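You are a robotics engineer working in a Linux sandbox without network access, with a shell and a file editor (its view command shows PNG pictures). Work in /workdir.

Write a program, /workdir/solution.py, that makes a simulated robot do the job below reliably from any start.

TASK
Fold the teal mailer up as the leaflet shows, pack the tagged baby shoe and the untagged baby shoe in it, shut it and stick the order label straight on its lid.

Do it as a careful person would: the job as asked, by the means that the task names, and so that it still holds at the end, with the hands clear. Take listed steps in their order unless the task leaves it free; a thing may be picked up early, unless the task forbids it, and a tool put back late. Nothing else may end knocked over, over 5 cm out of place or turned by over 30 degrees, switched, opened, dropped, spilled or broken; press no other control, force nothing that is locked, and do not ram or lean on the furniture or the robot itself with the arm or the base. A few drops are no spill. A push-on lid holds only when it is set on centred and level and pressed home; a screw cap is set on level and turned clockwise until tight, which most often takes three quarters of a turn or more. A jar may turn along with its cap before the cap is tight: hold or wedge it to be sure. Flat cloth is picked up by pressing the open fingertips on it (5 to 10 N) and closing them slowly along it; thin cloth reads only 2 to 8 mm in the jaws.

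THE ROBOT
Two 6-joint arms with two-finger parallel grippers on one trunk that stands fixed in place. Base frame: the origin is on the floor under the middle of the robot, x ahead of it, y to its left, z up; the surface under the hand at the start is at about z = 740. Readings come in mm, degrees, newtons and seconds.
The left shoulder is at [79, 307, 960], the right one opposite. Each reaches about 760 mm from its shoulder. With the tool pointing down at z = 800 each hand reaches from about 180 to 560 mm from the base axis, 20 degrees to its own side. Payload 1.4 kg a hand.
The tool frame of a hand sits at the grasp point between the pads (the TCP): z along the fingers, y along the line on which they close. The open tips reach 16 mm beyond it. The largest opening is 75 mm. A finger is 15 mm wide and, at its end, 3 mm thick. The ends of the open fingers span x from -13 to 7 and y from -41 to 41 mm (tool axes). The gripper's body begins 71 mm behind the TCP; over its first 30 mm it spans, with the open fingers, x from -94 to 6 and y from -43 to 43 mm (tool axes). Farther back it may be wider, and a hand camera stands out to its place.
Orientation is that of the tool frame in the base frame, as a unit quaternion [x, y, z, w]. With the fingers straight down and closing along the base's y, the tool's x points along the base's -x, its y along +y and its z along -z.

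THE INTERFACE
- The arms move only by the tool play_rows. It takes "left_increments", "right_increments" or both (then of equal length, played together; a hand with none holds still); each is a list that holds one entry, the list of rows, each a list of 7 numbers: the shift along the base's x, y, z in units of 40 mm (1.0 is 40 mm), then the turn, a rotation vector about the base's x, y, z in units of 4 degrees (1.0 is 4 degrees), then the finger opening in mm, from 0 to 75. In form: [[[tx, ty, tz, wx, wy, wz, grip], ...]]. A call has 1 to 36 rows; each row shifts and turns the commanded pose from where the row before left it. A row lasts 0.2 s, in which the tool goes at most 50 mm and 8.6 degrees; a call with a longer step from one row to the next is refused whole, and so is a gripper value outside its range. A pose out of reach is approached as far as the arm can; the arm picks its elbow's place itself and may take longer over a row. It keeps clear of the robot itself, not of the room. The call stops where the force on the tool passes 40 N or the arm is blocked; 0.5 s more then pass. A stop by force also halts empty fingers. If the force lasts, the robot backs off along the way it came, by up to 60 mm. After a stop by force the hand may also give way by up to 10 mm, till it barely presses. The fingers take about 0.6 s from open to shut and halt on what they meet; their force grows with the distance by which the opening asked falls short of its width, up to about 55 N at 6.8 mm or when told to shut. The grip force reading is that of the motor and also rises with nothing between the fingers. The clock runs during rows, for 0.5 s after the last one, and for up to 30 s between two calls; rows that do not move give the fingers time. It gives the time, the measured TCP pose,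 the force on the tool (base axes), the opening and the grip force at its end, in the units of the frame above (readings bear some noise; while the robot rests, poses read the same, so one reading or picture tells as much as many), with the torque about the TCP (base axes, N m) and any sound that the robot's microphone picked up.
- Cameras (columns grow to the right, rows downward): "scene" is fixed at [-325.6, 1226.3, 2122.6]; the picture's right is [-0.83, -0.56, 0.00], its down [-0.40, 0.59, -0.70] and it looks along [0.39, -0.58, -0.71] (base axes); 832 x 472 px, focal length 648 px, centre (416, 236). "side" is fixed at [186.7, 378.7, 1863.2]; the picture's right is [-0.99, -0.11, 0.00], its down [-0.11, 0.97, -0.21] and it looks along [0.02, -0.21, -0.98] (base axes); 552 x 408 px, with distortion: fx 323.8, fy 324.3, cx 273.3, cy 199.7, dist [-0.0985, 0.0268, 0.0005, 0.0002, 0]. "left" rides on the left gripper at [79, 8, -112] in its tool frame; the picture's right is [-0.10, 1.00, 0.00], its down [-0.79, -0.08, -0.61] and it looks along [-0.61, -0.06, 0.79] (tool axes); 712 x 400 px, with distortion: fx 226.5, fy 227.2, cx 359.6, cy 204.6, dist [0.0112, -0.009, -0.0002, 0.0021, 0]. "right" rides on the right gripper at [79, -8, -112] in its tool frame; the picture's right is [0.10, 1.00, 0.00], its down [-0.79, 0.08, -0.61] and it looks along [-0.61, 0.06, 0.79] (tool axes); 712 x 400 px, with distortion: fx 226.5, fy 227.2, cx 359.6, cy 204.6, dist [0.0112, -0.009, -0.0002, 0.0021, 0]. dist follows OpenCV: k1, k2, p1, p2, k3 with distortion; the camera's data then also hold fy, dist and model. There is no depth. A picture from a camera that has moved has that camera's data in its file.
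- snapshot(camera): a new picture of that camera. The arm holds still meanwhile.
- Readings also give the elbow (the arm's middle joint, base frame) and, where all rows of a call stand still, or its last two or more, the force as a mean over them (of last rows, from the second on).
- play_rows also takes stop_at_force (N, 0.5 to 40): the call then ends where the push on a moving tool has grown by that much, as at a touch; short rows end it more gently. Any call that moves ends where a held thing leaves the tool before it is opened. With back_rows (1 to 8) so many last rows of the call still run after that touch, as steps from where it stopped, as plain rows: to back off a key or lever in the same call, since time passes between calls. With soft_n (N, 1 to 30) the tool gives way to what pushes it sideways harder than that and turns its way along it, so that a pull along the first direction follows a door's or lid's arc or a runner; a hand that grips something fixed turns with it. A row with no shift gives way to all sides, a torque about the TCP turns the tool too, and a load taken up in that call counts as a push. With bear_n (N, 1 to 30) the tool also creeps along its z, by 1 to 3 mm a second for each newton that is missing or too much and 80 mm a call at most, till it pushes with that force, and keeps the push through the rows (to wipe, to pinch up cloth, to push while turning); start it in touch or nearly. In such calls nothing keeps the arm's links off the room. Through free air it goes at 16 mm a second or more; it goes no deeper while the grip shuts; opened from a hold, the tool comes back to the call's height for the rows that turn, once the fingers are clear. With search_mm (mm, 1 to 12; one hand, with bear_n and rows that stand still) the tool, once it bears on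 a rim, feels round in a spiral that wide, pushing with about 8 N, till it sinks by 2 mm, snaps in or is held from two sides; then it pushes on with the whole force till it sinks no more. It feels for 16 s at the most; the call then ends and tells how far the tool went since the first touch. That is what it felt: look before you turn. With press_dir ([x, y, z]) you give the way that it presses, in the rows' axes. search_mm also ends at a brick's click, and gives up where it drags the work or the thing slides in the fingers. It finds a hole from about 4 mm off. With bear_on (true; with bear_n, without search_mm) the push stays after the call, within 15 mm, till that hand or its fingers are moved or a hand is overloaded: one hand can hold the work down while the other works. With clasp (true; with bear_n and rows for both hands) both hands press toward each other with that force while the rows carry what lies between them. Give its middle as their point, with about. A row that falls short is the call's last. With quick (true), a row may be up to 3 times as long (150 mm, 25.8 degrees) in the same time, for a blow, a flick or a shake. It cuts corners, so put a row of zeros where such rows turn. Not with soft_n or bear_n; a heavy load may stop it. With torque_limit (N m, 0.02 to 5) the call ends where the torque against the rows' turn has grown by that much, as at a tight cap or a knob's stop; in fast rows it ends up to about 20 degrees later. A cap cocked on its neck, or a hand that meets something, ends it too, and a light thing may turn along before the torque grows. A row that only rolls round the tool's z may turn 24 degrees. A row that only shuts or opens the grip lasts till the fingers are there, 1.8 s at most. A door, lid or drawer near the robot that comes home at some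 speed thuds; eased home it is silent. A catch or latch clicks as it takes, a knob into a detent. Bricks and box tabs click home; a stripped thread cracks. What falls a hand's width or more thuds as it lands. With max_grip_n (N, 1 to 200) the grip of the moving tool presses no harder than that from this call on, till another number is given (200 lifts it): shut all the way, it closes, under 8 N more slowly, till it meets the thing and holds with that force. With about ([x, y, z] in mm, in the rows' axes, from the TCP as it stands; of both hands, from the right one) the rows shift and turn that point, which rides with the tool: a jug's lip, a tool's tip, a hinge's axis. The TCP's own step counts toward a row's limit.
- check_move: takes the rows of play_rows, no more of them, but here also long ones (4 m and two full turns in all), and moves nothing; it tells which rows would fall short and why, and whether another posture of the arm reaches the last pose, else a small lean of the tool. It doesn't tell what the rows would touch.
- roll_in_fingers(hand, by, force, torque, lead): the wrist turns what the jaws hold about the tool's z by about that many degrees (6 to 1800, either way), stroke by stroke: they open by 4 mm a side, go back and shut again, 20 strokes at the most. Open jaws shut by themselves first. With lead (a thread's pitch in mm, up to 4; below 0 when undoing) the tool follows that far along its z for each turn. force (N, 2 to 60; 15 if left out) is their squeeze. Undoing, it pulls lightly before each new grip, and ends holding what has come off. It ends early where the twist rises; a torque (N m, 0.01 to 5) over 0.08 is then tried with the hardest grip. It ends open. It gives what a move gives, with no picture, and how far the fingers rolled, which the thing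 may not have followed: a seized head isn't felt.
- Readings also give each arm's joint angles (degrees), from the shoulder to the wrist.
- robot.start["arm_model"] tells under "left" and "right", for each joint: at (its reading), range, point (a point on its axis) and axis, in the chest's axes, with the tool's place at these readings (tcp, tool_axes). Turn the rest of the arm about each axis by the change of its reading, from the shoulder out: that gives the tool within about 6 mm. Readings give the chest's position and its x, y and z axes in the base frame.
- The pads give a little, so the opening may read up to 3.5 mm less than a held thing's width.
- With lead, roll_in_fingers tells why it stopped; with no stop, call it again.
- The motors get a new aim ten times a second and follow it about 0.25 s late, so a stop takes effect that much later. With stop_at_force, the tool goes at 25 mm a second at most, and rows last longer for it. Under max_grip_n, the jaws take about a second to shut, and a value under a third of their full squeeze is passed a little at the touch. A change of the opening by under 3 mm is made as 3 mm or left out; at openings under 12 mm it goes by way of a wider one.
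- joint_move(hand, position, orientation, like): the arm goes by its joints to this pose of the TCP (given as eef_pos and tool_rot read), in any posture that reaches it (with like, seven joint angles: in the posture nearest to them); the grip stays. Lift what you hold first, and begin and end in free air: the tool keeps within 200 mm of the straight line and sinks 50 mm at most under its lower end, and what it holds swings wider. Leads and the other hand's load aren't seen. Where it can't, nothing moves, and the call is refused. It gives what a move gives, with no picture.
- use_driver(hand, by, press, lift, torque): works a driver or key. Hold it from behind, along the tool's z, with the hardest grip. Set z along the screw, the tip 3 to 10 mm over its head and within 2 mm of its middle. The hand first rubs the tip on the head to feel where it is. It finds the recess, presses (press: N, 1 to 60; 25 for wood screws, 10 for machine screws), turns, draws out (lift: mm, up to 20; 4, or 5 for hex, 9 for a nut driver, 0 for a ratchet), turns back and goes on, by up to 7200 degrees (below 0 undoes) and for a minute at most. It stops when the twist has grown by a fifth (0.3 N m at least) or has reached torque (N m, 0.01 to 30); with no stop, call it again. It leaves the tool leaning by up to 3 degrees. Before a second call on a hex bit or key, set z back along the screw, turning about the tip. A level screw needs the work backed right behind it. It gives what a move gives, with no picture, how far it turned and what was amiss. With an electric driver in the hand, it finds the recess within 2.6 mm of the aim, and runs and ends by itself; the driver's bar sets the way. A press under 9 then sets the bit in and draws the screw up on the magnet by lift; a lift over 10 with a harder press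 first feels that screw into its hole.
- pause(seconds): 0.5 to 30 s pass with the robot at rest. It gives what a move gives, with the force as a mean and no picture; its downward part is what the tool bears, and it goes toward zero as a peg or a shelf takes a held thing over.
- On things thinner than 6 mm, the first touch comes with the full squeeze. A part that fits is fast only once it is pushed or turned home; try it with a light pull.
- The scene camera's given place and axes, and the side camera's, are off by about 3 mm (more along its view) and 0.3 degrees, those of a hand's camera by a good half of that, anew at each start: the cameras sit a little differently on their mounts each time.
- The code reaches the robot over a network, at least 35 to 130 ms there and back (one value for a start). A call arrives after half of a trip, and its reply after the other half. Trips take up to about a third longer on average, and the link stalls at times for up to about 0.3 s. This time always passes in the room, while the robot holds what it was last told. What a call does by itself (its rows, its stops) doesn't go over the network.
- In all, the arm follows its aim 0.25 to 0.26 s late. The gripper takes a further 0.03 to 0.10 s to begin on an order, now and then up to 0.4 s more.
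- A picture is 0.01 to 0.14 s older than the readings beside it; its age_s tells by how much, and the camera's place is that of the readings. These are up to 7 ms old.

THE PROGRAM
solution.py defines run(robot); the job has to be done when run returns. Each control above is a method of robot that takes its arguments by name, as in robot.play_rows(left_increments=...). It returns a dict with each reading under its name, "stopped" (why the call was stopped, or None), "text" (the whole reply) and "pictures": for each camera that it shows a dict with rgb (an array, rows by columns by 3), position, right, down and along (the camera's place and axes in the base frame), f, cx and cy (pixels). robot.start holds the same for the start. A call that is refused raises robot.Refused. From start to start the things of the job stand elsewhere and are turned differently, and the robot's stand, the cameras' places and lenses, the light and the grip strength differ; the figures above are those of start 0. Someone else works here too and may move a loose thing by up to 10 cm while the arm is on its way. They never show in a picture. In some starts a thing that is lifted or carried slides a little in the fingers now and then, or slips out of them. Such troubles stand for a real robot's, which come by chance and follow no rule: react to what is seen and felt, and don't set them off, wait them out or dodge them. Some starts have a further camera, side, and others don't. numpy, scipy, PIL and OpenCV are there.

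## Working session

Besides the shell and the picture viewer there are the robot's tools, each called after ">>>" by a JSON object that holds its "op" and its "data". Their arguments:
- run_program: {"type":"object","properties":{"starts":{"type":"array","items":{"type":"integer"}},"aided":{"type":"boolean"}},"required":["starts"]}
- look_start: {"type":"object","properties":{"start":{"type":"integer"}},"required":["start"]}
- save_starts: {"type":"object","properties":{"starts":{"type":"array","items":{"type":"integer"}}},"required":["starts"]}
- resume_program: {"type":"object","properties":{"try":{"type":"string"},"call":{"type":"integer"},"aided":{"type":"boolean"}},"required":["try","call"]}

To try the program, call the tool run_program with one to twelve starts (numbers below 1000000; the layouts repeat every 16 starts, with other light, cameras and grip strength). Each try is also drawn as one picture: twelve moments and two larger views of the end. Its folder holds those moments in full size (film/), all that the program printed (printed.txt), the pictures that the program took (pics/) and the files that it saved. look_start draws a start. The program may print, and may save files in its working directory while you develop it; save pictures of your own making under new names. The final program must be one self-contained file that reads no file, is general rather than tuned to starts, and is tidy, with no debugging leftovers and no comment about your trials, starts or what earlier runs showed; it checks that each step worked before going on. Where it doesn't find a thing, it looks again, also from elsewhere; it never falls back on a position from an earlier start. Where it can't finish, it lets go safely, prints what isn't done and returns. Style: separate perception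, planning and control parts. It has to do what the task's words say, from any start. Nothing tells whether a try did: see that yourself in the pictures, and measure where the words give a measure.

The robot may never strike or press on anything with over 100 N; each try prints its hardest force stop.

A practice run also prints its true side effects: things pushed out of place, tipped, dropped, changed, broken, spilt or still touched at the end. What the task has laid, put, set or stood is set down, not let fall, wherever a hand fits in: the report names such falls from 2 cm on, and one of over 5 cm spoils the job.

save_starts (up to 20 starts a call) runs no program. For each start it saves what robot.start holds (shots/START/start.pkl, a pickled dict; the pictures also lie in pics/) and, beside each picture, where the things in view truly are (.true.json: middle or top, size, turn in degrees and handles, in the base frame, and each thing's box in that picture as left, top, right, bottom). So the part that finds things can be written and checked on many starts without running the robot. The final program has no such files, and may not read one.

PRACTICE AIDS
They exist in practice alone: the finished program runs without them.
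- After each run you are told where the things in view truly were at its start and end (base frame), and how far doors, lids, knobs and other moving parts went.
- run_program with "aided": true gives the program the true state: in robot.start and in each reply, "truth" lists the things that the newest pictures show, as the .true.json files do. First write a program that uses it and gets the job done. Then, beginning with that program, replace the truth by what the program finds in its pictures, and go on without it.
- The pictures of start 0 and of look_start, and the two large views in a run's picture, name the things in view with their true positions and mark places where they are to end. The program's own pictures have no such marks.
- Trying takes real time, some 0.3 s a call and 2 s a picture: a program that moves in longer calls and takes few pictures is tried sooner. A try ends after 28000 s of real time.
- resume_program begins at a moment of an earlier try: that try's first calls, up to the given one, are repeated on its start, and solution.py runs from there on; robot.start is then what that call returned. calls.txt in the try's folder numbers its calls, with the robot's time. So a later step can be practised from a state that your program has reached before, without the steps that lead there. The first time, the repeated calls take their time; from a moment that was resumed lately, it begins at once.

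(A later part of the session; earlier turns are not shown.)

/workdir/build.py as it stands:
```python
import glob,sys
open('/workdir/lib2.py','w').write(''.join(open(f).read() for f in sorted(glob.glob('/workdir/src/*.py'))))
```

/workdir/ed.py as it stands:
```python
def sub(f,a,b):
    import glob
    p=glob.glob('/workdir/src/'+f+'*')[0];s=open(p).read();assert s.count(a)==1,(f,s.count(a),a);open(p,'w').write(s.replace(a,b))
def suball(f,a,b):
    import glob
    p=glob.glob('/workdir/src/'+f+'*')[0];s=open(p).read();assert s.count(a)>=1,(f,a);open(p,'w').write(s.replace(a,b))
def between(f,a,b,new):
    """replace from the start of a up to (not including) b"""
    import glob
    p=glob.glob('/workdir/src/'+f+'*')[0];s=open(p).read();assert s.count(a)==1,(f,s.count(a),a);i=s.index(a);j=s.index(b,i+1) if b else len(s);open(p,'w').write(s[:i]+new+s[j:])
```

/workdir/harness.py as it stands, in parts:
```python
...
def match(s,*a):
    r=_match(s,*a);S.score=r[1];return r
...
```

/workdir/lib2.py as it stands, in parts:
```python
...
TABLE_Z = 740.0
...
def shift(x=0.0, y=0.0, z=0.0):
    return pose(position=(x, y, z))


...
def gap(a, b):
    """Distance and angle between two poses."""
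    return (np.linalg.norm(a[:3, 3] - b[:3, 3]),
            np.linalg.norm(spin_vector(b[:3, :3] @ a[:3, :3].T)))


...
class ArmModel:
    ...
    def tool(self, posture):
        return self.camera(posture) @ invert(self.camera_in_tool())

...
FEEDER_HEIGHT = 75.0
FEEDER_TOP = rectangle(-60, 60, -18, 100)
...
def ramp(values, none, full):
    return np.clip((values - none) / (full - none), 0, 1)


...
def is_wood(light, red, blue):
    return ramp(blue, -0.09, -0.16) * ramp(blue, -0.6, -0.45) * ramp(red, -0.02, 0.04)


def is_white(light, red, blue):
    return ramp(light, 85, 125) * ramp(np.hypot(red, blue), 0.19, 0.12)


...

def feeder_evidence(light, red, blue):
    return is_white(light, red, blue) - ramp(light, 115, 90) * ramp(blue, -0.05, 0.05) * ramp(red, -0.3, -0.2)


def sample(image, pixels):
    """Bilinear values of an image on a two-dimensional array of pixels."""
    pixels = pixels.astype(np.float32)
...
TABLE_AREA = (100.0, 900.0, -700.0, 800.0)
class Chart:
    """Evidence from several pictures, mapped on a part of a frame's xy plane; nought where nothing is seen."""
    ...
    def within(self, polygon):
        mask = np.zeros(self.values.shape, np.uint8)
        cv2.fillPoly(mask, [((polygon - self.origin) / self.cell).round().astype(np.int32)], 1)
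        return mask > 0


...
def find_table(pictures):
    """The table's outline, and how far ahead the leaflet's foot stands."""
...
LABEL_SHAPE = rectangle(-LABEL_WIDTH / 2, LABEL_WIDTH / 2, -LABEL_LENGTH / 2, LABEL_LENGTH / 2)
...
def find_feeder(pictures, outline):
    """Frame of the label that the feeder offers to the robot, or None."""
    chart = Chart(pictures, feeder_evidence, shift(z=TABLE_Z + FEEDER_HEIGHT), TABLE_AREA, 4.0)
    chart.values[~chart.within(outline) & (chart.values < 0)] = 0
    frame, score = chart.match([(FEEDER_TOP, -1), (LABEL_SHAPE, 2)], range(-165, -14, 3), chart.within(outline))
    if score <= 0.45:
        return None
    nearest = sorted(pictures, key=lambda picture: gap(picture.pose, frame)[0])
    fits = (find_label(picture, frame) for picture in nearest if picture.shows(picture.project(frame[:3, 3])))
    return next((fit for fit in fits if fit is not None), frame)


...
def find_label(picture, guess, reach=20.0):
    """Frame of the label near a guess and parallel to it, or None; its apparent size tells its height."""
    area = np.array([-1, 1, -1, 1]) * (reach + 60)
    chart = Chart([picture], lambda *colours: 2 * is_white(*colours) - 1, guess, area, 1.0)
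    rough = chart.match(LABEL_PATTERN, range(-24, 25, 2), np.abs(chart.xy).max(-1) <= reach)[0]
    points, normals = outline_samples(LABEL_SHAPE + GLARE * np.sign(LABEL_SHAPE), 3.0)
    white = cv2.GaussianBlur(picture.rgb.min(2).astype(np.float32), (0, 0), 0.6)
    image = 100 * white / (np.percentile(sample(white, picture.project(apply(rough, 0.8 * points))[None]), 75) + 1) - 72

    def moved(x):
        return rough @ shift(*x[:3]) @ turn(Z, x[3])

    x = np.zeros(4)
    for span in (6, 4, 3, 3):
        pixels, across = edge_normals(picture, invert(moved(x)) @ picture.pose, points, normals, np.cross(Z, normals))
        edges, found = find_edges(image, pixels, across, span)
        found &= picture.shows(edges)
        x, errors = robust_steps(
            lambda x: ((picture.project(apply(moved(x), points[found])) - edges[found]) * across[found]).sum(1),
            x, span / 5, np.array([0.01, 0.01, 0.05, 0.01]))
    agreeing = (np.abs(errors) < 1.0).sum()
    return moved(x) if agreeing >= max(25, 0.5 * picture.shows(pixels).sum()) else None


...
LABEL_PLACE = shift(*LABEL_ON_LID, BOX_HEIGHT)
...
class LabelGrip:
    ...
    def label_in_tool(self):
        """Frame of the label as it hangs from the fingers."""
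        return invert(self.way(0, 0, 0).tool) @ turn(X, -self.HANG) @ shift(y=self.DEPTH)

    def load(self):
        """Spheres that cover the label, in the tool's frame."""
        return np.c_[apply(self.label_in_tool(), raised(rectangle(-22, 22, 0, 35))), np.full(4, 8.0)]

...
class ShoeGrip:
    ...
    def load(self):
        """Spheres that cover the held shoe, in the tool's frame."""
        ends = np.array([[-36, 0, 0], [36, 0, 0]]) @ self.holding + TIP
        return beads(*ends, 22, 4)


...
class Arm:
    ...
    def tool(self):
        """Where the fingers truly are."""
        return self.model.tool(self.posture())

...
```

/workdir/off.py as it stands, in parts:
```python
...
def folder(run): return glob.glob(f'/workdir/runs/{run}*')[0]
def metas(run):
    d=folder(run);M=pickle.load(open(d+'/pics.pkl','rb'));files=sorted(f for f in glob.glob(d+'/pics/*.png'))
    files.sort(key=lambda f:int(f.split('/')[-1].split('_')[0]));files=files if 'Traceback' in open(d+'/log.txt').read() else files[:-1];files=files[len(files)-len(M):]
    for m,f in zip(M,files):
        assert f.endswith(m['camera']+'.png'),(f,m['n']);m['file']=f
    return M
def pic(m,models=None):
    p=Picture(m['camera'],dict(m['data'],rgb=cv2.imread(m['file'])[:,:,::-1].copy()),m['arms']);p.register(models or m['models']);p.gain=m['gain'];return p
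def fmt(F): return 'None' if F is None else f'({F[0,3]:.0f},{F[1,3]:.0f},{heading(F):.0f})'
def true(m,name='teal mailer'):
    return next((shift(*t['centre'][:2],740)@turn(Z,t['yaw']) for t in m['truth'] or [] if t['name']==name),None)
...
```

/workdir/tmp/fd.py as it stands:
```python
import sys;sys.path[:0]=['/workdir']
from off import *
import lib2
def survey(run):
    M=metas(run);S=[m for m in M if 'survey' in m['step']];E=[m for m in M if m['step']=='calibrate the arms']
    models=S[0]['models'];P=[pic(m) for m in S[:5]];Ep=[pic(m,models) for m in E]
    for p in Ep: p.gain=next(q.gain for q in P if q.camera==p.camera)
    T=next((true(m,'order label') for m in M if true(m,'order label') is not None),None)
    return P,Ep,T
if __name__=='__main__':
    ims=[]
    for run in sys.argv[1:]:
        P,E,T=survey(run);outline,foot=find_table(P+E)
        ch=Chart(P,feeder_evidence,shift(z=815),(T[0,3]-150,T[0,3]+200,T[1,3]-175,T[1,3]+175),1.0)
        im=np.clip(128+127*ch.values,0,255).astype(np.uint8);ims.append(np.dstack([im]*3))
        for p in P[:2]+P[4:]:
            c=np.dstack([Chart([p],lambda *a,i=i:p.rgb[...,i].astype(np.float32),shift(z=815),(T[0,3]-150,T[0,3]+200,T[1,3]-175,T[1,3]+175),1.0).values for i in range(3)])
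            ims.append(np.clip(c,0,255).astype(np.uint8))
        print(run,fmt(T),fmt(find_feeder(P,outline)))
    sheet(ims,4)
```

```bash
cd /workdir; cp -r src src_bak_0500; python3 - <<'EOF'
from ed import *
sub('c_','''def feeder_evidence(light, red, blue):
    return is_white(light, red, blue) - ramp(light, 115, 90) * ramp(blue, -0.05, 0.05) * ramp(red, -0.3, -0.2)
''','''def feeder_evidence(light, red, blue):
    """Paper is brighter than the table's wood; the feeder is darker than that, and bluish grey."""
    wood = light[is_wood(light, red, blue) > 0.9]
    bright = ramp(light / (np.median(wood) if wood.size > 1000 else 150), 0.8, 1.0)
    return bright * is_white(light, red, blue) - (1 - bright) * ramp(blue, -0.02, 0.05) * ramp(red, -0.3, -0.2)
''')
sub('c_','''    chart = Chart([picture], lambda *colours: 2 * is_white(*colours) - 1, guess, area, 1.0)
    rough =''','''    chart = Chart([picture], lambda light, *tints: light * is_white(light, *tints), guess, area, 1.0)
    chart.values = chart.seen * (2 * ramp(chart.values / (np.percentile(chart.values, 96) + 1), 0.55, 0.7) - 1)
    rough =''')
EOF
python3 build.py
cat > tmp/fd3.py <<'EOF'
import sys;sys.path[:0]=['/workdir','/workdir/tmp']
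from fd import *
import os
runs=[os.path.basename(d) for d in sorted(glob.glob('/workdir/runs/087_*')+glob.glob('/workdir/runs/091_*')) if os.path.exists(d+'/pics.pkl')]
for run in runs[int(sys.argv[1])::2]:
    P,E,T=survey(run);outline,foot=find_table(P+E);s=run+' '+fmt(T)
    for Q in (P,P[:2],P[2:],P[4:]):
        chart = Chart(Q, feeder_evidence, shift(z=TABLE_Z + FEEDER_HEIGHT), TABLE_AREA, 4.0)
        chart.values[~chart.within(outline) & (chart.values < 0)] = 0
        frame, score = chart.match([(FEEDER_TOP, -1), (LABEL_SHAPE, 2)], range(-165, -14, 3), chart.within(outline))
        s+=' | %.2f %3.0f %2.0f'%(score,*gap(frame,T@shift(z=75)))
    F=find_feeder(P,outline)
    s+=' || '+('None' if F is None else '%.0f %.1f z%.0f'%(*gap(F,T@shift(z=75)),F[2,3]))
    fits=[find_label(p,T@shift(z=75)) for p in P]
    s+='  '+' '.join('-' if f is None else '%.0f/%.0f'%gap(f,T@shift(z=75)) for f in fits)
    print(s,flush=True)
EOF
(python3 tmp/fd3.py 0 > tmp/a0.txt &  python3 tmp/fd3.py 1 > tmp/a1.txt; wait); sort tmp/a0.txt tmp/a1.txt
```

```text
087_start32 (259,-203,-98) | 0.84   6  2 | 0.85   5  2 | 0.64   7  2 | 0.64   7  2 || 4 0.1 z815  6/0 4/0 - - 6/1
087_start33 (544,-260,-63) | 0.78   6  0 | 0.67   9  3 | 0.77   9  9 | 0.42 317 18 || 10 0.1 z818  10/0 10/0 - 15/1 -
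087_start34 (468,-314,-97) | 0.82   4  1 | 0.80   4  1 | 0.80   4  1 | 0.59   2  1 || 5 0.1 z817  5/0 3/1 - 8/2 4/0
087_start35 (542,-427,-55) | 0.80   2  4 | 0.54  11  1 | 0.84   7  1 | 0.87   7  1 || 12 1.2 z815  12/1 - - 9/1 5/0
087_start36 (294,-413,-64) | 0.79  10  1 | 0.81  14  4 | 0.79   4  2 | 0.79   4  2 || 12 0.0 z814  13/0 12/0 - - 1/0
087_start37 (556,-224,-81) | 0.81   4  3 | 0.72   8  3 | 0.81   0  3 | 0.57   0  3 || 10 0.1 z817  10/0 - - 12/1 2/0
087_start40 (488,-315,-90) | 0.81   9  0 | 0.75   9  0 | 0.79   8  9 | 0.42 426  0 || 9 0.0 z816  9/0 11/1 - 14/1 -
087_start41 (281,-271,-53) | 0.85   9  2 | 0.86   9  2 | 0.88   5  1 | 0.89   5  2 || 9 0.4 z814  9/0 9/0 - - 5/1
087_start42 (451,-165,-117) | 0.83   7  3 | 0.84   7  3 | 0.82   8  3 | 0.82   8  3 || 6 0.4 z816  6/0 - - 11/1 7/1
087_start44 (503,-207,-91) | 0.79   3  1 | 0.83   3  1 | 0.74   6 19 | 0.43 191 49 || 7 0.1 z816  7/0 - - 11/1 12/3
087_start45 (423,-174,-67) | 0.83   7  1 | 0.84   7  1 | 0.81   7  7 | 0.83   6  7 || 5 0.5 z816  5/1 6/0 - 4/1 5/0
087_start46 (445,-402,-97) | 0.78   2  1 | 0.79   4  1 | 0.79   2  1 | 0.79   2  1 || 3 0.1 z816  4/1 3/0 - 3/4 5/0
091_start48 (259,-203,-98) | 0.83   5  2 | 0.83   5  2 | 0.50   5  5 | 0.36 707  2 || 5 0.2 z814  5/0 5/0 - - 9/1
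091_start64 (259,-203,-98) | 0.80   5  2 | 0.84   5  2 | 0.82  16  2 | 0.84  16  2 || 5 0.2 z814  5/0 5/0 - - 21/2
091_start65 (544,-260,-63) | 0.82   6  3 | 0.65   9  3 | 0.82   0  0 | 0.84   0  0 || 3 0.8 z814  10/0 12/0 - 9/1 3/1
091_start66 (468,-314,-97) | 0.75   4  1 | 0.76   8  1 | 0.79   8  1 | 0.83   8  1 || 6 0.1 z816  6/0 5/1 - 7/2 9/1
091_start69 (556,-224,-81) | 0.82   8  3 | 0.82   8  3 | 0.77  13  9 | 0.41 472 21 || 10 0.0 z817  10/0 - - 13/1 -
091_start71 (469,-362,-78) | 0.76   4  3 | 0.82   4  3 | 0.73  22  6 | 0.88  22  6 || 4 0.2 z816  4/0 4/1 - 10/0 22/0
091_start73 (281,-270,-53) | 0.87   9  2 | 0.88   9  2 | 0.87   8  5 | 0.88   8  5 || 8 0.4 z815  8/0 8/0 - - -
091_start74 (451,-165,-117) | 0.79   7  3 | 0.83   7  3 | 0.81  13  3 | 0.84  13  3 || 6 0.3 z815  6/0 - - 10/2 12/1
091_start76 (503,-207,-91) | 0.77   1  5 | 0.84   3  1 | 0.80   9  1 | 0.83   9  1 || 6 0.1 z816  6/0 - - 13/1 7/0
091_start78 (445,-402,-97) | 0.81   4  1 | 0.78   7  1 | 0.86   4  1 | 0.87   4  1 || 5 0.6 z816  5/1 5/1 - 7/1 8/0
091_start79 (431,-416,-56) | 0.77   7  2 | 0.74   7  2 | 0.75   5  2 | 0.84  10  2 || 12 0.1 z819  11/1 12/0 - 10/1 9/0
```

```bash
cd /workdir; python3 - <<'EOF'
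from ed import *
sub('c_','    if score <= 0.45:\n','    if score < 0.55:\n')
EOF
python3 build.py; cat harness.py; python3 - <<'EOF'
from off import *
M=metas('091_start66')
for m in M[-16:]: print(m['n'],m['step'],m['where'],m['camera'],fmt(true(m,'order label')),[ (t['centre'],t['yaw']) for t in m['truth'] or [] if t['name']=='order label'])
print(M[-1].keys())
EOF
```

```text
"""Dev harness around lib2: logging of truth against estimates, checkpoints, picture metadata."""
import sys,pickle,time,glob,traceback,copy
sys.path.insert(0,'/workdir')
import lib2
from lib2 import *
np.set_printoptions(suppress=True,precision=1,linewidth=200)
TRUE={'front wall':'front','back wall':'back','lid':'lid','tuck flap':'tuck'}
SH={'front':'F','back':'B','lid':'lid','tuck':'T'}
for s_ in HANDS:
    for k,l,v in (('front ear','front ear','fe'),('back ear','back ear','be'),('outer wall','outer','o'),('wall top','top','t'),('inner wall','inner','i'),('lid wing','wing','w')):
        TRUE[f'{s_} {k}']=f'{s_} {l}';SH[f'{s_} {l}']=s_[0].upper()+v
class State:
    lines=[];pics=[];T={};fresh={};clock=0;job=None;t0=time.process_time();cpu={}
S=State
def say(*a):
    S.lines.append(' '.join(str(x) for x in a));open('log.txt','w').write('\n'.join(S.lines)+'\n')
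lib2.print=lambda *a:(say('>>',*a),print(*a))
class Counted:
    def __init__(s,robot,n=0):
        s._r=robot;s.n=n;s.note(robot.start)
    def note(s,reply):
        S.clock=reply.get('clock',S.clock);S.reply=reply
        if reply.get('pictures'):
            for t in reply.get('truth',[]): S.T[t['name']]=t;S.fresh[t['name']]=s.n
        extra=[f'{k}: {v}' for k,v in reply.items() if not k.startswith(('left_','right_','chest','text','clock','truth','pictures','stopped','arm_model','taken')) and 'joints allow' not in k and 'stops so far' not in k]
        if reply.get('stopped') or extra: say('  !',s.n,reply.get('stopped'),extra,reply.get('left_force'),reply.get('right_force'),where())
    def __getattr__(s,k):
        v=getattr(s._r,k)
        if k in('start','Refused'): return v
        def f(**kw):
            s.n+=1
            r=v(**kw);s.note(r);return r
        return f
def where():
    return '/'.join(f'{f.name}:{f.lineno}' for f in traceback.extract_stack() if f.filename.endswith('lib2.py') and f.name not in('persist','play','move','go','work'))
def true_folds(since):
    return {TRUE[n[12:]]:t['now'] for n,t in S.T.items() if 'now' in t and S.fresh[n]>since}
def true_frame():
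    m=S.T.get('teal mailer')
    return None if m is None else planar(*m['centre'][:2],m['yaw'])
def fmt(F): return f'({F[0,3]:.0f},{F[1,3]:.0f},{heading(F):.0f})'
_develop=Rig.develop
def develop(s,camera,reply):
    p=_develop(s,camera,reply);n=getattr(s.robot,'n',0)
    if reply is not s.robot.start:
        m=S.job.mailer if S.job else None
        S.pics.append(dict(n=n,camera=camera,arms=p.arms,pose=p.pose,gain=p.gain,truth=reply.get('truth'),where=where(),step=S.step,
            data={k:v for k,v in reply['pictures'][camera].items() if k!='rgb'},mailer=m and (m.frame,dict(m.folds)),models=copy.deepcopy(s.models),hidden=None))
    return p
Rig.develop=develop
_look=Worker.look
def look(s,*hands,doubtful=None):
    n=s.rig.robot.n;before=s.mailer;t=time.process_time();err=None
    try: return _look(s,*hands,doubtful=doubtful)
    except Failed as e: err=e;raise
    finally:
        for p in S.pics[-len(hands):]: p['doubtful']=doubtful;p['group']=n
        tf=true_folds(n);m=s.mailer;T=true_frame();txt=''
        if T is not None:
            off=getattr(s,'offset',np.eye(4));T=off@T;d=invert(T)@m.frame
            txt=f'err({d[0,3]:.0f},{d[1,3]:.0f},{heading(d):.0f}) tilt {S.T["teal mailer"].get("tilt")}'
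        fs=' '.join(f'{SH[k]}={m.folds[k]:.0f}/{tf[k]:.0f}' if k in tf else f'{SH[k]}={m.folds[k]:.0f}' for k in SH if k in (doubtful or {}) or (k in tf and abs(tf[k]-m.folds[k])>5) or (T is None and abs(m.folds[k]-before.folds[k])>4))
        mv=gap(before.frame,m.frame)
        say(f'  look {n+1}',''.join(h[0] for h in hands),fmt(m.frame),f'mv {mv[0]:.0f}/{mv[1]:.0f}',txt,fs,f'[{S.fit}]',f'FAILED {err}' if err else '',f'{time.process_time()-t:.1f}s')
Worker.look=look
_explains=MailerTracker.explains
def explains(s,mailer,agreeing):
    S.fit=f'n{agreeing} ov{s.overlap(mailer):.2f}';return _explains(s,mailer,agreeing)
MailerTracker.explains=explains
_cal=lib2.calibrate_arms
def cal(models,sessions):
    f,mis=_cal(models,sessions);say('  calib views',len(sessions[-1][1]),f'misfit {mis:.2f}',fmt(f),'true',fmt(true_frame()) if S.T else '',[models[h].params[3:6] for h in HANDS])
    if S.T: S.job.offset=f@invert(true_frame())
    return f,mis
lib2.calibrate_arms=cal
_pinch=Job.pinch
def pinch(s,hand,what):
    try: _pinch(s,hand,what)
    finally: say('  pinch',what,s.rig[hand].width)
Job.pinch=pinch
_play=Rig.play
def play(s,tracks,**o):
    try: return _play(s,tracks,**o)
    finally:
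        m=S.job.mailer if S.job else None;I=invert(m.frame) if m else np.eye(4);out=[]
        for h in HANDS:
            a=s[h]
            if h in tracks or a.torque.any():
                tip,goal=apply(I@a.tool,TIP),apply(I@a.goal,TIP)
                out.append(f'{h[0].upper()}{"" if h in tracks else "(idle)"} goal{goal.round(0)} d{(tip-goal).round(1)} f{(I[:3,:3]@a.force).round(0)} w{a.width:.1f}')
        with open('trace.txt','a') as f: f.write(f'{getattr(s.robot,"n",0)} t{S.clock:.0f} {where()} '+' | '.join(out)+'\n')
Rig.play=play
_match=Chart.match
def match(s,*a):
    r=_match(s,*a);S.score=r[1];return r
Chart.match=match
_fl=lib2.find_label
def fl(p,g,*a):
    r=_fl(p,g,*a)
    t=S.T.get('order label');off=getattr(S.job,'offset',np.eye(4))
    say('  find_label guess',fmt(g),'->',None if r is None else (fmt(r),(invert(g)@r)[:3,3],round(heading(invert(g)@r),1)),f'score {S.score:.2f}','true',t and fmt(off@planar(*t['centre'][:2],t['yaw'])));return r
lib2.find_label=fl
def final_truth():
    T=true_frame()
    if T is None: return
    I=invert(T)
    say('TRUE',*[f"{n[:8]}{fmt(I@planar(*t['centre'][:2],t['yaw']))}z{t['centre'][2]-740:.0f}" for n,t in S.T.items() if 'shoe' in n or n=='order label'],' '.join(f'{SH[k]}={v:.0f}' for k,v in true_folds(-1).items()))
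def probe(job,tag,*cams):
    n=job.rig.robot.n
    for c in cams or('scene',): job.rig.snapshot(c)
    T=true_frame();off=getattr(job,'offset',np.eye(4));d=invert(job.mailer.frame)@off@T;tf=true_folds(n);l=S.T.get('order label')
    lab='' if not l or S.fresh['order label']<=n else f"label{fmt(invert(T)@planar(*l['centre'][:2],l['yaw']))} z{np.array(l['foot_top_z'])-740} tilt{l['tilt']}"
    say('   probe',tag,n+1,f'box moved({d[0,3]:.0f},{d[1,3]:.0f},{heading(d):.0f}) tilt',S.T['teal mailer']['tilt'],' '.join(f'{SH[k]}={tf[k]:.0f}' for k in('lid','tuck','back','front','left wing','right wing') if k in tf),lab,
        *[f'{h[0]}:d{(apply(job.in_mailer(h),TIP)-apply(invert(job.mailer.frame)@job.rig[h].goal,TIP)).round(0)}' for h in HANDS])
def checkpoint(job,number):
    d=dict(job.__dict__);rig=copy.copy(job.rig);rig.robot=None;d['rig']=rig
    for a in rig.arms.values(): a.reading={k:v for k,v in a.reading.items() if k!='pictures'}
    if number>6: d['sessions']=[]
    pickle.dump((d,job.rig.robot.n),open(f'ck_{number}.pkl','wb'))
def number_of(name): return name if isinstance(name,int) else next(i for i,s in enumerate(Job.STEPS) if name in s[0])
def restore(robot,run,step):
    d,n=pickle.load(open(glob.glob(f'/workdir/runs/{run}*')[0]+f'/ck_{number_of(step)}.pkl','rb'))
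    job=Job.__new__(Job);job.loads={};job.locked=set();job.wedged=set();job.carried=None;job.__dict__.update(d);job.rig.robot=Counted(robot,n);return job
def pick_resume(robot,options):
    """options: {run: step}; picks the run whose checkpoint matches robot.start"""
    import cv2
    st=robot.start
    for run,step in options.items():
        folder=glob.glob(f'/workdir/runs/{run}*')[0];d,n=pickle.load(open(folder+f'/ck_{number_of(step)}.pkl','rb'))
        if 'clock' in st and 'left_eef_pos' in st:
            r=d['rig'].arms['left'].reading
            if np.allclose(st['left_eef_pos'],r['left_eef_pos'],atol=2) and np.allclose(st['right_eef_pos'],r['right_eef_pos'],atol=2): return run,step
        for cam,p in st.get('pictures',{}).items():
            if cam in HANDS and np.linalg.norm(np.array(p['position'])-d['rig'].arms[cam].read_pose()[:3,3]-d['rig'].arms[cam].read_pose()[:3,:3]@d['rig'].arms[cam].model.mount[:3,3])<1.0: return run,step
    raise RuntimeError('no checkpoint matches')
def drive(robot,resume=None,until=None,tries=None,after=None):
    S.step='start';first=0
    if isinstance(resume,dict):
        import os,re
        say('cwd',os.getcwd());resume=pick_resume(robot,resume)
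    if resume: job=restore(robot,*resume);first=number_of(resume[1])
    else: job=Job(Counted(robot))
    S.job=job
    if tries: Job.TRIES=tries
    try:
        for number,step in enumerate(Job.STEPS):
            if number<first: continue
            checkpoint(job,number)
            if until is not None and number>=number_of(until): break
            S.step=step[0];say(f'STEP {number} call {job.rig.robot.n} t={S.clock:.0f} cpu={time.process_time()-S.t0:.0f}',step[0])
            ok=job.persist(*step)
            if 'survey' in step[0] and ok:
                off=getattr(job,'offset',np.eye(4))
                say('  room: front',job.room.outline[:,0].min(),'leaflet',job.room.leaflet_foot,'label',fmt(job.room.label),round(job.room.label[2,3]),'shoes',*map(fmt,job.room.shoes),'| true',*[fmt(off@planar(*t['centre'][:2],t['yaw'])) for n,t in S.T.items() if 'shoe' in n or 'label' in n])
            if 'choose' in step[0] and ok: say('  stances',*{f'{fmt(v.frame)}={v.least:.0f}':0 for v in job.stances.values()},job.lid_side,job.label_grip and (job.lid.hand,job.label_grip.skew,job.label_grip.camera_side))
            if not ok: say('GAVE UP');break
        if after: after(job)
        job.rig.robot.snapshot(camera='scene');final_truth()
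    except BaseException:
        say(traceback.format_exc())
    finally:
        say(f'END call {job.rig.robot.n} t={S.clock:.0f} cpu={time.process_time()-S.t0:.0f}')
        pickle.dump(S.pics,open('pics.pkl','wb'))
373 pack the second shoe pack_shoe:2758/snapshot:2180 left (468,-314,-97) [([468.0, -314.0, 815.0], -97.0)]
375 set the box ready take_stance:2503/carry:2530/approach:2353/look:2334/snapshot:2180 left (468,-314,-97) [([468.0, -314.0, 815.0], -97.0)]
382 set the box ready take_stance:2503/carry:2538/look:2334/snapshot:2180 left (468,-314,-97) [([468.0, -314.0, 815.0], -97.0)]
385 shut the lid shut_lid:2783/raise_lid:2767/approach:2353/look:2334/snapshot:2180 right (468,-314,-97) [([468.0, -314.0, 815.0], -97.0)]
393 shut the lid shut_lid:2783/raise_lid:2777/look:2334/snapshot:2180 right (468,-314,-97) [([468.0, -314.0, 815.0], -97.0)]
398 shut the lid shut_lid:2792/look:2334/snapshot:2180 left (468,-314,-97) [([468.0, -314.0, 815.0], -97.0)]
399 shut the lid shut_lid:2792/look:2334/snapshot:2180 right (468,-314,-97) [([468.0, -314.0, 815.0], -97.0)]
405 take the label pick_label:2818/hover_at_label:2801/snapshot:2180 right (468,-314,-97) [([468.0, -314.0, 815.0], -97.0)]
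413 take the label pick_label:2825/snapshot:2180 right (485,-316,-97) [([485.0, -316.0, 872.0], -97.0)]
419 stick the label on stick_label:2850/label_slip:2833/approach:2353/look:2334/snapshot:2180 left (403,-25,-87) [([403.0, -25.0, 861.0], -87.0)]
420 stick the label on stick_label:2850/label_slip:2835/snapshot:2180 left (403,-25,-87) [([403.0, -25.0, 861.0], -87.0)]
423 stick the label on stick_label:2853/look:2334/snapshot:2180 left (403,-25,-87) [([403.0, -25.0, 861.0], -87.0)]
424 stick the label on stick_label:2853/look:2334/snapshot:2180 right (403,-25,-87) [([403.0, -25.0, 861.0], -87.0)]
436 press the label and the lid down smooth_label:2869/approach:2353/look:2334/snapshot:2180 left (389,-32,-87) [([389.0, -32.0, 798.0], -87.0)]
444 press the label and the lid down smooth_label:2876/look:2334/snapshot:2180 left (389,-32,-87) [([389.0, -32.0, 798.0], -87.0)]
445 press the label and the lid down smooth_label:2878/snapshot:2180 left (389,-32,-87) [([389.0, -32.0, 798.0], -87.0)]
dict_keys(['n', 'camera', 'arms', 'pose', 'gain', 'truth', 'where', 'step', 'data', 'mailer', 'models', 'hidden', 'file'])
```

```bash
cd /workdir; cat build.py; cat src_bak_0500/a_*.py src_bak_0500/b_*.py src_bak_0500/c_*.py > tmp/oldp.py; cat > tmp/fl.py <<'EOF'
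import sys;sys.path[:0]=['/workdir','/workdir/tmp']
from off import *
import os,oldp,lib2
runs=[os.path.basename(d) for d in sorted(glob.glob('/workdir/runs/08[6-9]_*')+glob.glob('/workdir/runs/091_*')) if os.path.exists(d+'/pics.pkl') and os.path.exists(d+'/ck_27.pkl') and os.path.exists(d+'/ck_26.pkl')]
sc={}
for mod in (oldp,lib2):
    def wrap(mod=mod,f=mod.Chart.match):
        def match(s,*a):
            r=f(s,*a);sc[mod]=r[1];return r
        mod.Chart.match=match
    wrap()
for run in runs[int(sys.argv[1])::2]:
    M=metas(run);ck={n:pickle.load(open(folder(run)+f'/ck_{n}.pkl','rb'))[0] for n in (26,27)};s=run
    for m in M:
        w=m['where'].split('/')
        if 'snapshot' not in w[-1] or len(w)<2: continue
        last=w[-2].split(':')[0]
        if last=='hover_at_label': G=ck[26]['room'].label
        elif last=='pick_label': G=ck[27]['room'].label
        elif last=='label_slip':
            g=ck[27]['label_grip'];G=m['models'][g.hand].tool(m['arms'][g.hand][0])@g.label_in_tool()
        elif last=='smooth_label': G=m['mailer'][0]@LABEL_PLACE
        else: continue
        p=pic(m);s+=' |'+last[:4]
        for mod in (oldp,lib2):
            f=mod.find_label(p,G);s+=' %.2f '%sc[mod]+('-' if f is None else '%.0f/%.0f'%gap(f,G))
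    print(s,flush=True)
EOF
(python3 tmp/fl.py 0 > tmp/a0.txt &  python3 tmp/fl.py 1 > tmp/a1.txt; wait); sort tmp/a0.txt tmp/a1.txt
```

```text
import glob,sys
open('/workdir/lib2.py','w').write(''.join(open(f).read() for f in sorted(glob.glob('/workdir/src/*.py'))))
087_start32 |hove 0.70 2/0 0.80 2/0 |pick 0.24 - 0.26 - |labe 0.60 2/0 0.67 2/0 |smoo 0.62 4/1 0.59 4/1
087_start33 |hove 0.19 - 0.22 - |hove 0.16 23/49 0.23 23/49 |hove 0.18 - 0.22 23/48 |pick 0.19 - 0.19 - |labe 0.58 4/1 0.63 4/1 |smoo 0.74 4/2 0.71 4/2
087_start34 |hove 0.41 2/1 0.70 2/1 |pick 0.24 - 0.24 - |labe 0.58 2/1 0.68 2/1 |smoo 0.67 3/1 0.62 3/1
087_start35 |hove 0.48 3/0 0.77 3/0 |pick 0.20 - 0.20 - |labe 0.67 1/0 0.72 1/0 |smoo 0.74 4/1 0.72 4/1
087_start36 |hove 0.33 3/0 0.51 3/0 |pick 0.19 - 0.20 - |labe 0.60 2/1 0.66 2/1 |smoo 0.78 3/1 0.76 3/1
087_start37 |hove 0.58 3/1 0.79 3/1 |pick 0.20 - 0.20 - |labe 0.51 3/1 0.58 3/1 |smoo 0.72 2/0 0.68 2/0
087_start40 |hove 0.52 3/1 0.73 3/1 |pick 0.19 - 0.20 - |labe 0.53 4/0 0.62 4/0 |smoo 0.71 3/1 0.69 3/1
087_start41 |hove 0.30 2/0 0.64 2/0 |pick 0.15 - 0.19 - |labe 0.67 5/1 0.64 5/1
091_start65 |hove 0.33 11/1 0.72 11/1 |pick 0.20 - 0.20 - |labe 0.71 7/0 0.76 7/0 |smoo 0.69 4/2 0.67 4/2
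091_start66 |hove 0.52 3/1 0.82 3/1 |pick 0.23 - 0.24 - |labe 0.60 2/1 0.66 2/1 |smoo 0.73 4/1 0.69 4/1
091_start69 |hove 0.61 3/1 0.69 3/1 |pick 0.20 - 0.20 - |labe 0.62 3/0 0.66 3/0 |smoo 0.67 3/1 0.64 3/1
091_start71 |hove 0.50 5/0 0.75 5/0 |pick 0.20 - 0.20 - |labe 0.64 7/1 0.71 7/1 |smoo 0.73 5/2 0.67 5/2
091_start73 |hove 0.35 4/0 0.59 4/0 |pick 0.17 - 0.20 - |labe 0.64 4/0 0.67 4/0 |smoo 0.71 6/0 0.67 6/0
091_start76 |hove 0.77 2/1 0.79 2/1 |pick 0.19 - 0.20 - |labe 0.56 4/1 0.62 4/1 |smoo 0.76 1/0 0.72 1/0
091_start78 |hove 0.48 1/1 0.78 1/1 |pick 0.19 - 0.19 - |labe 0.65 3/1 0.69 3/1 |smoo 0.63 3/1 0.61 3/1
091_start79 |hove 0.39 7/1 0.72 7/1 |pick 0.19 - 0.20 - |labe 0.59 4/0 0.65 4/0 |smoo 0.73 3/1 0.71 3/1
```

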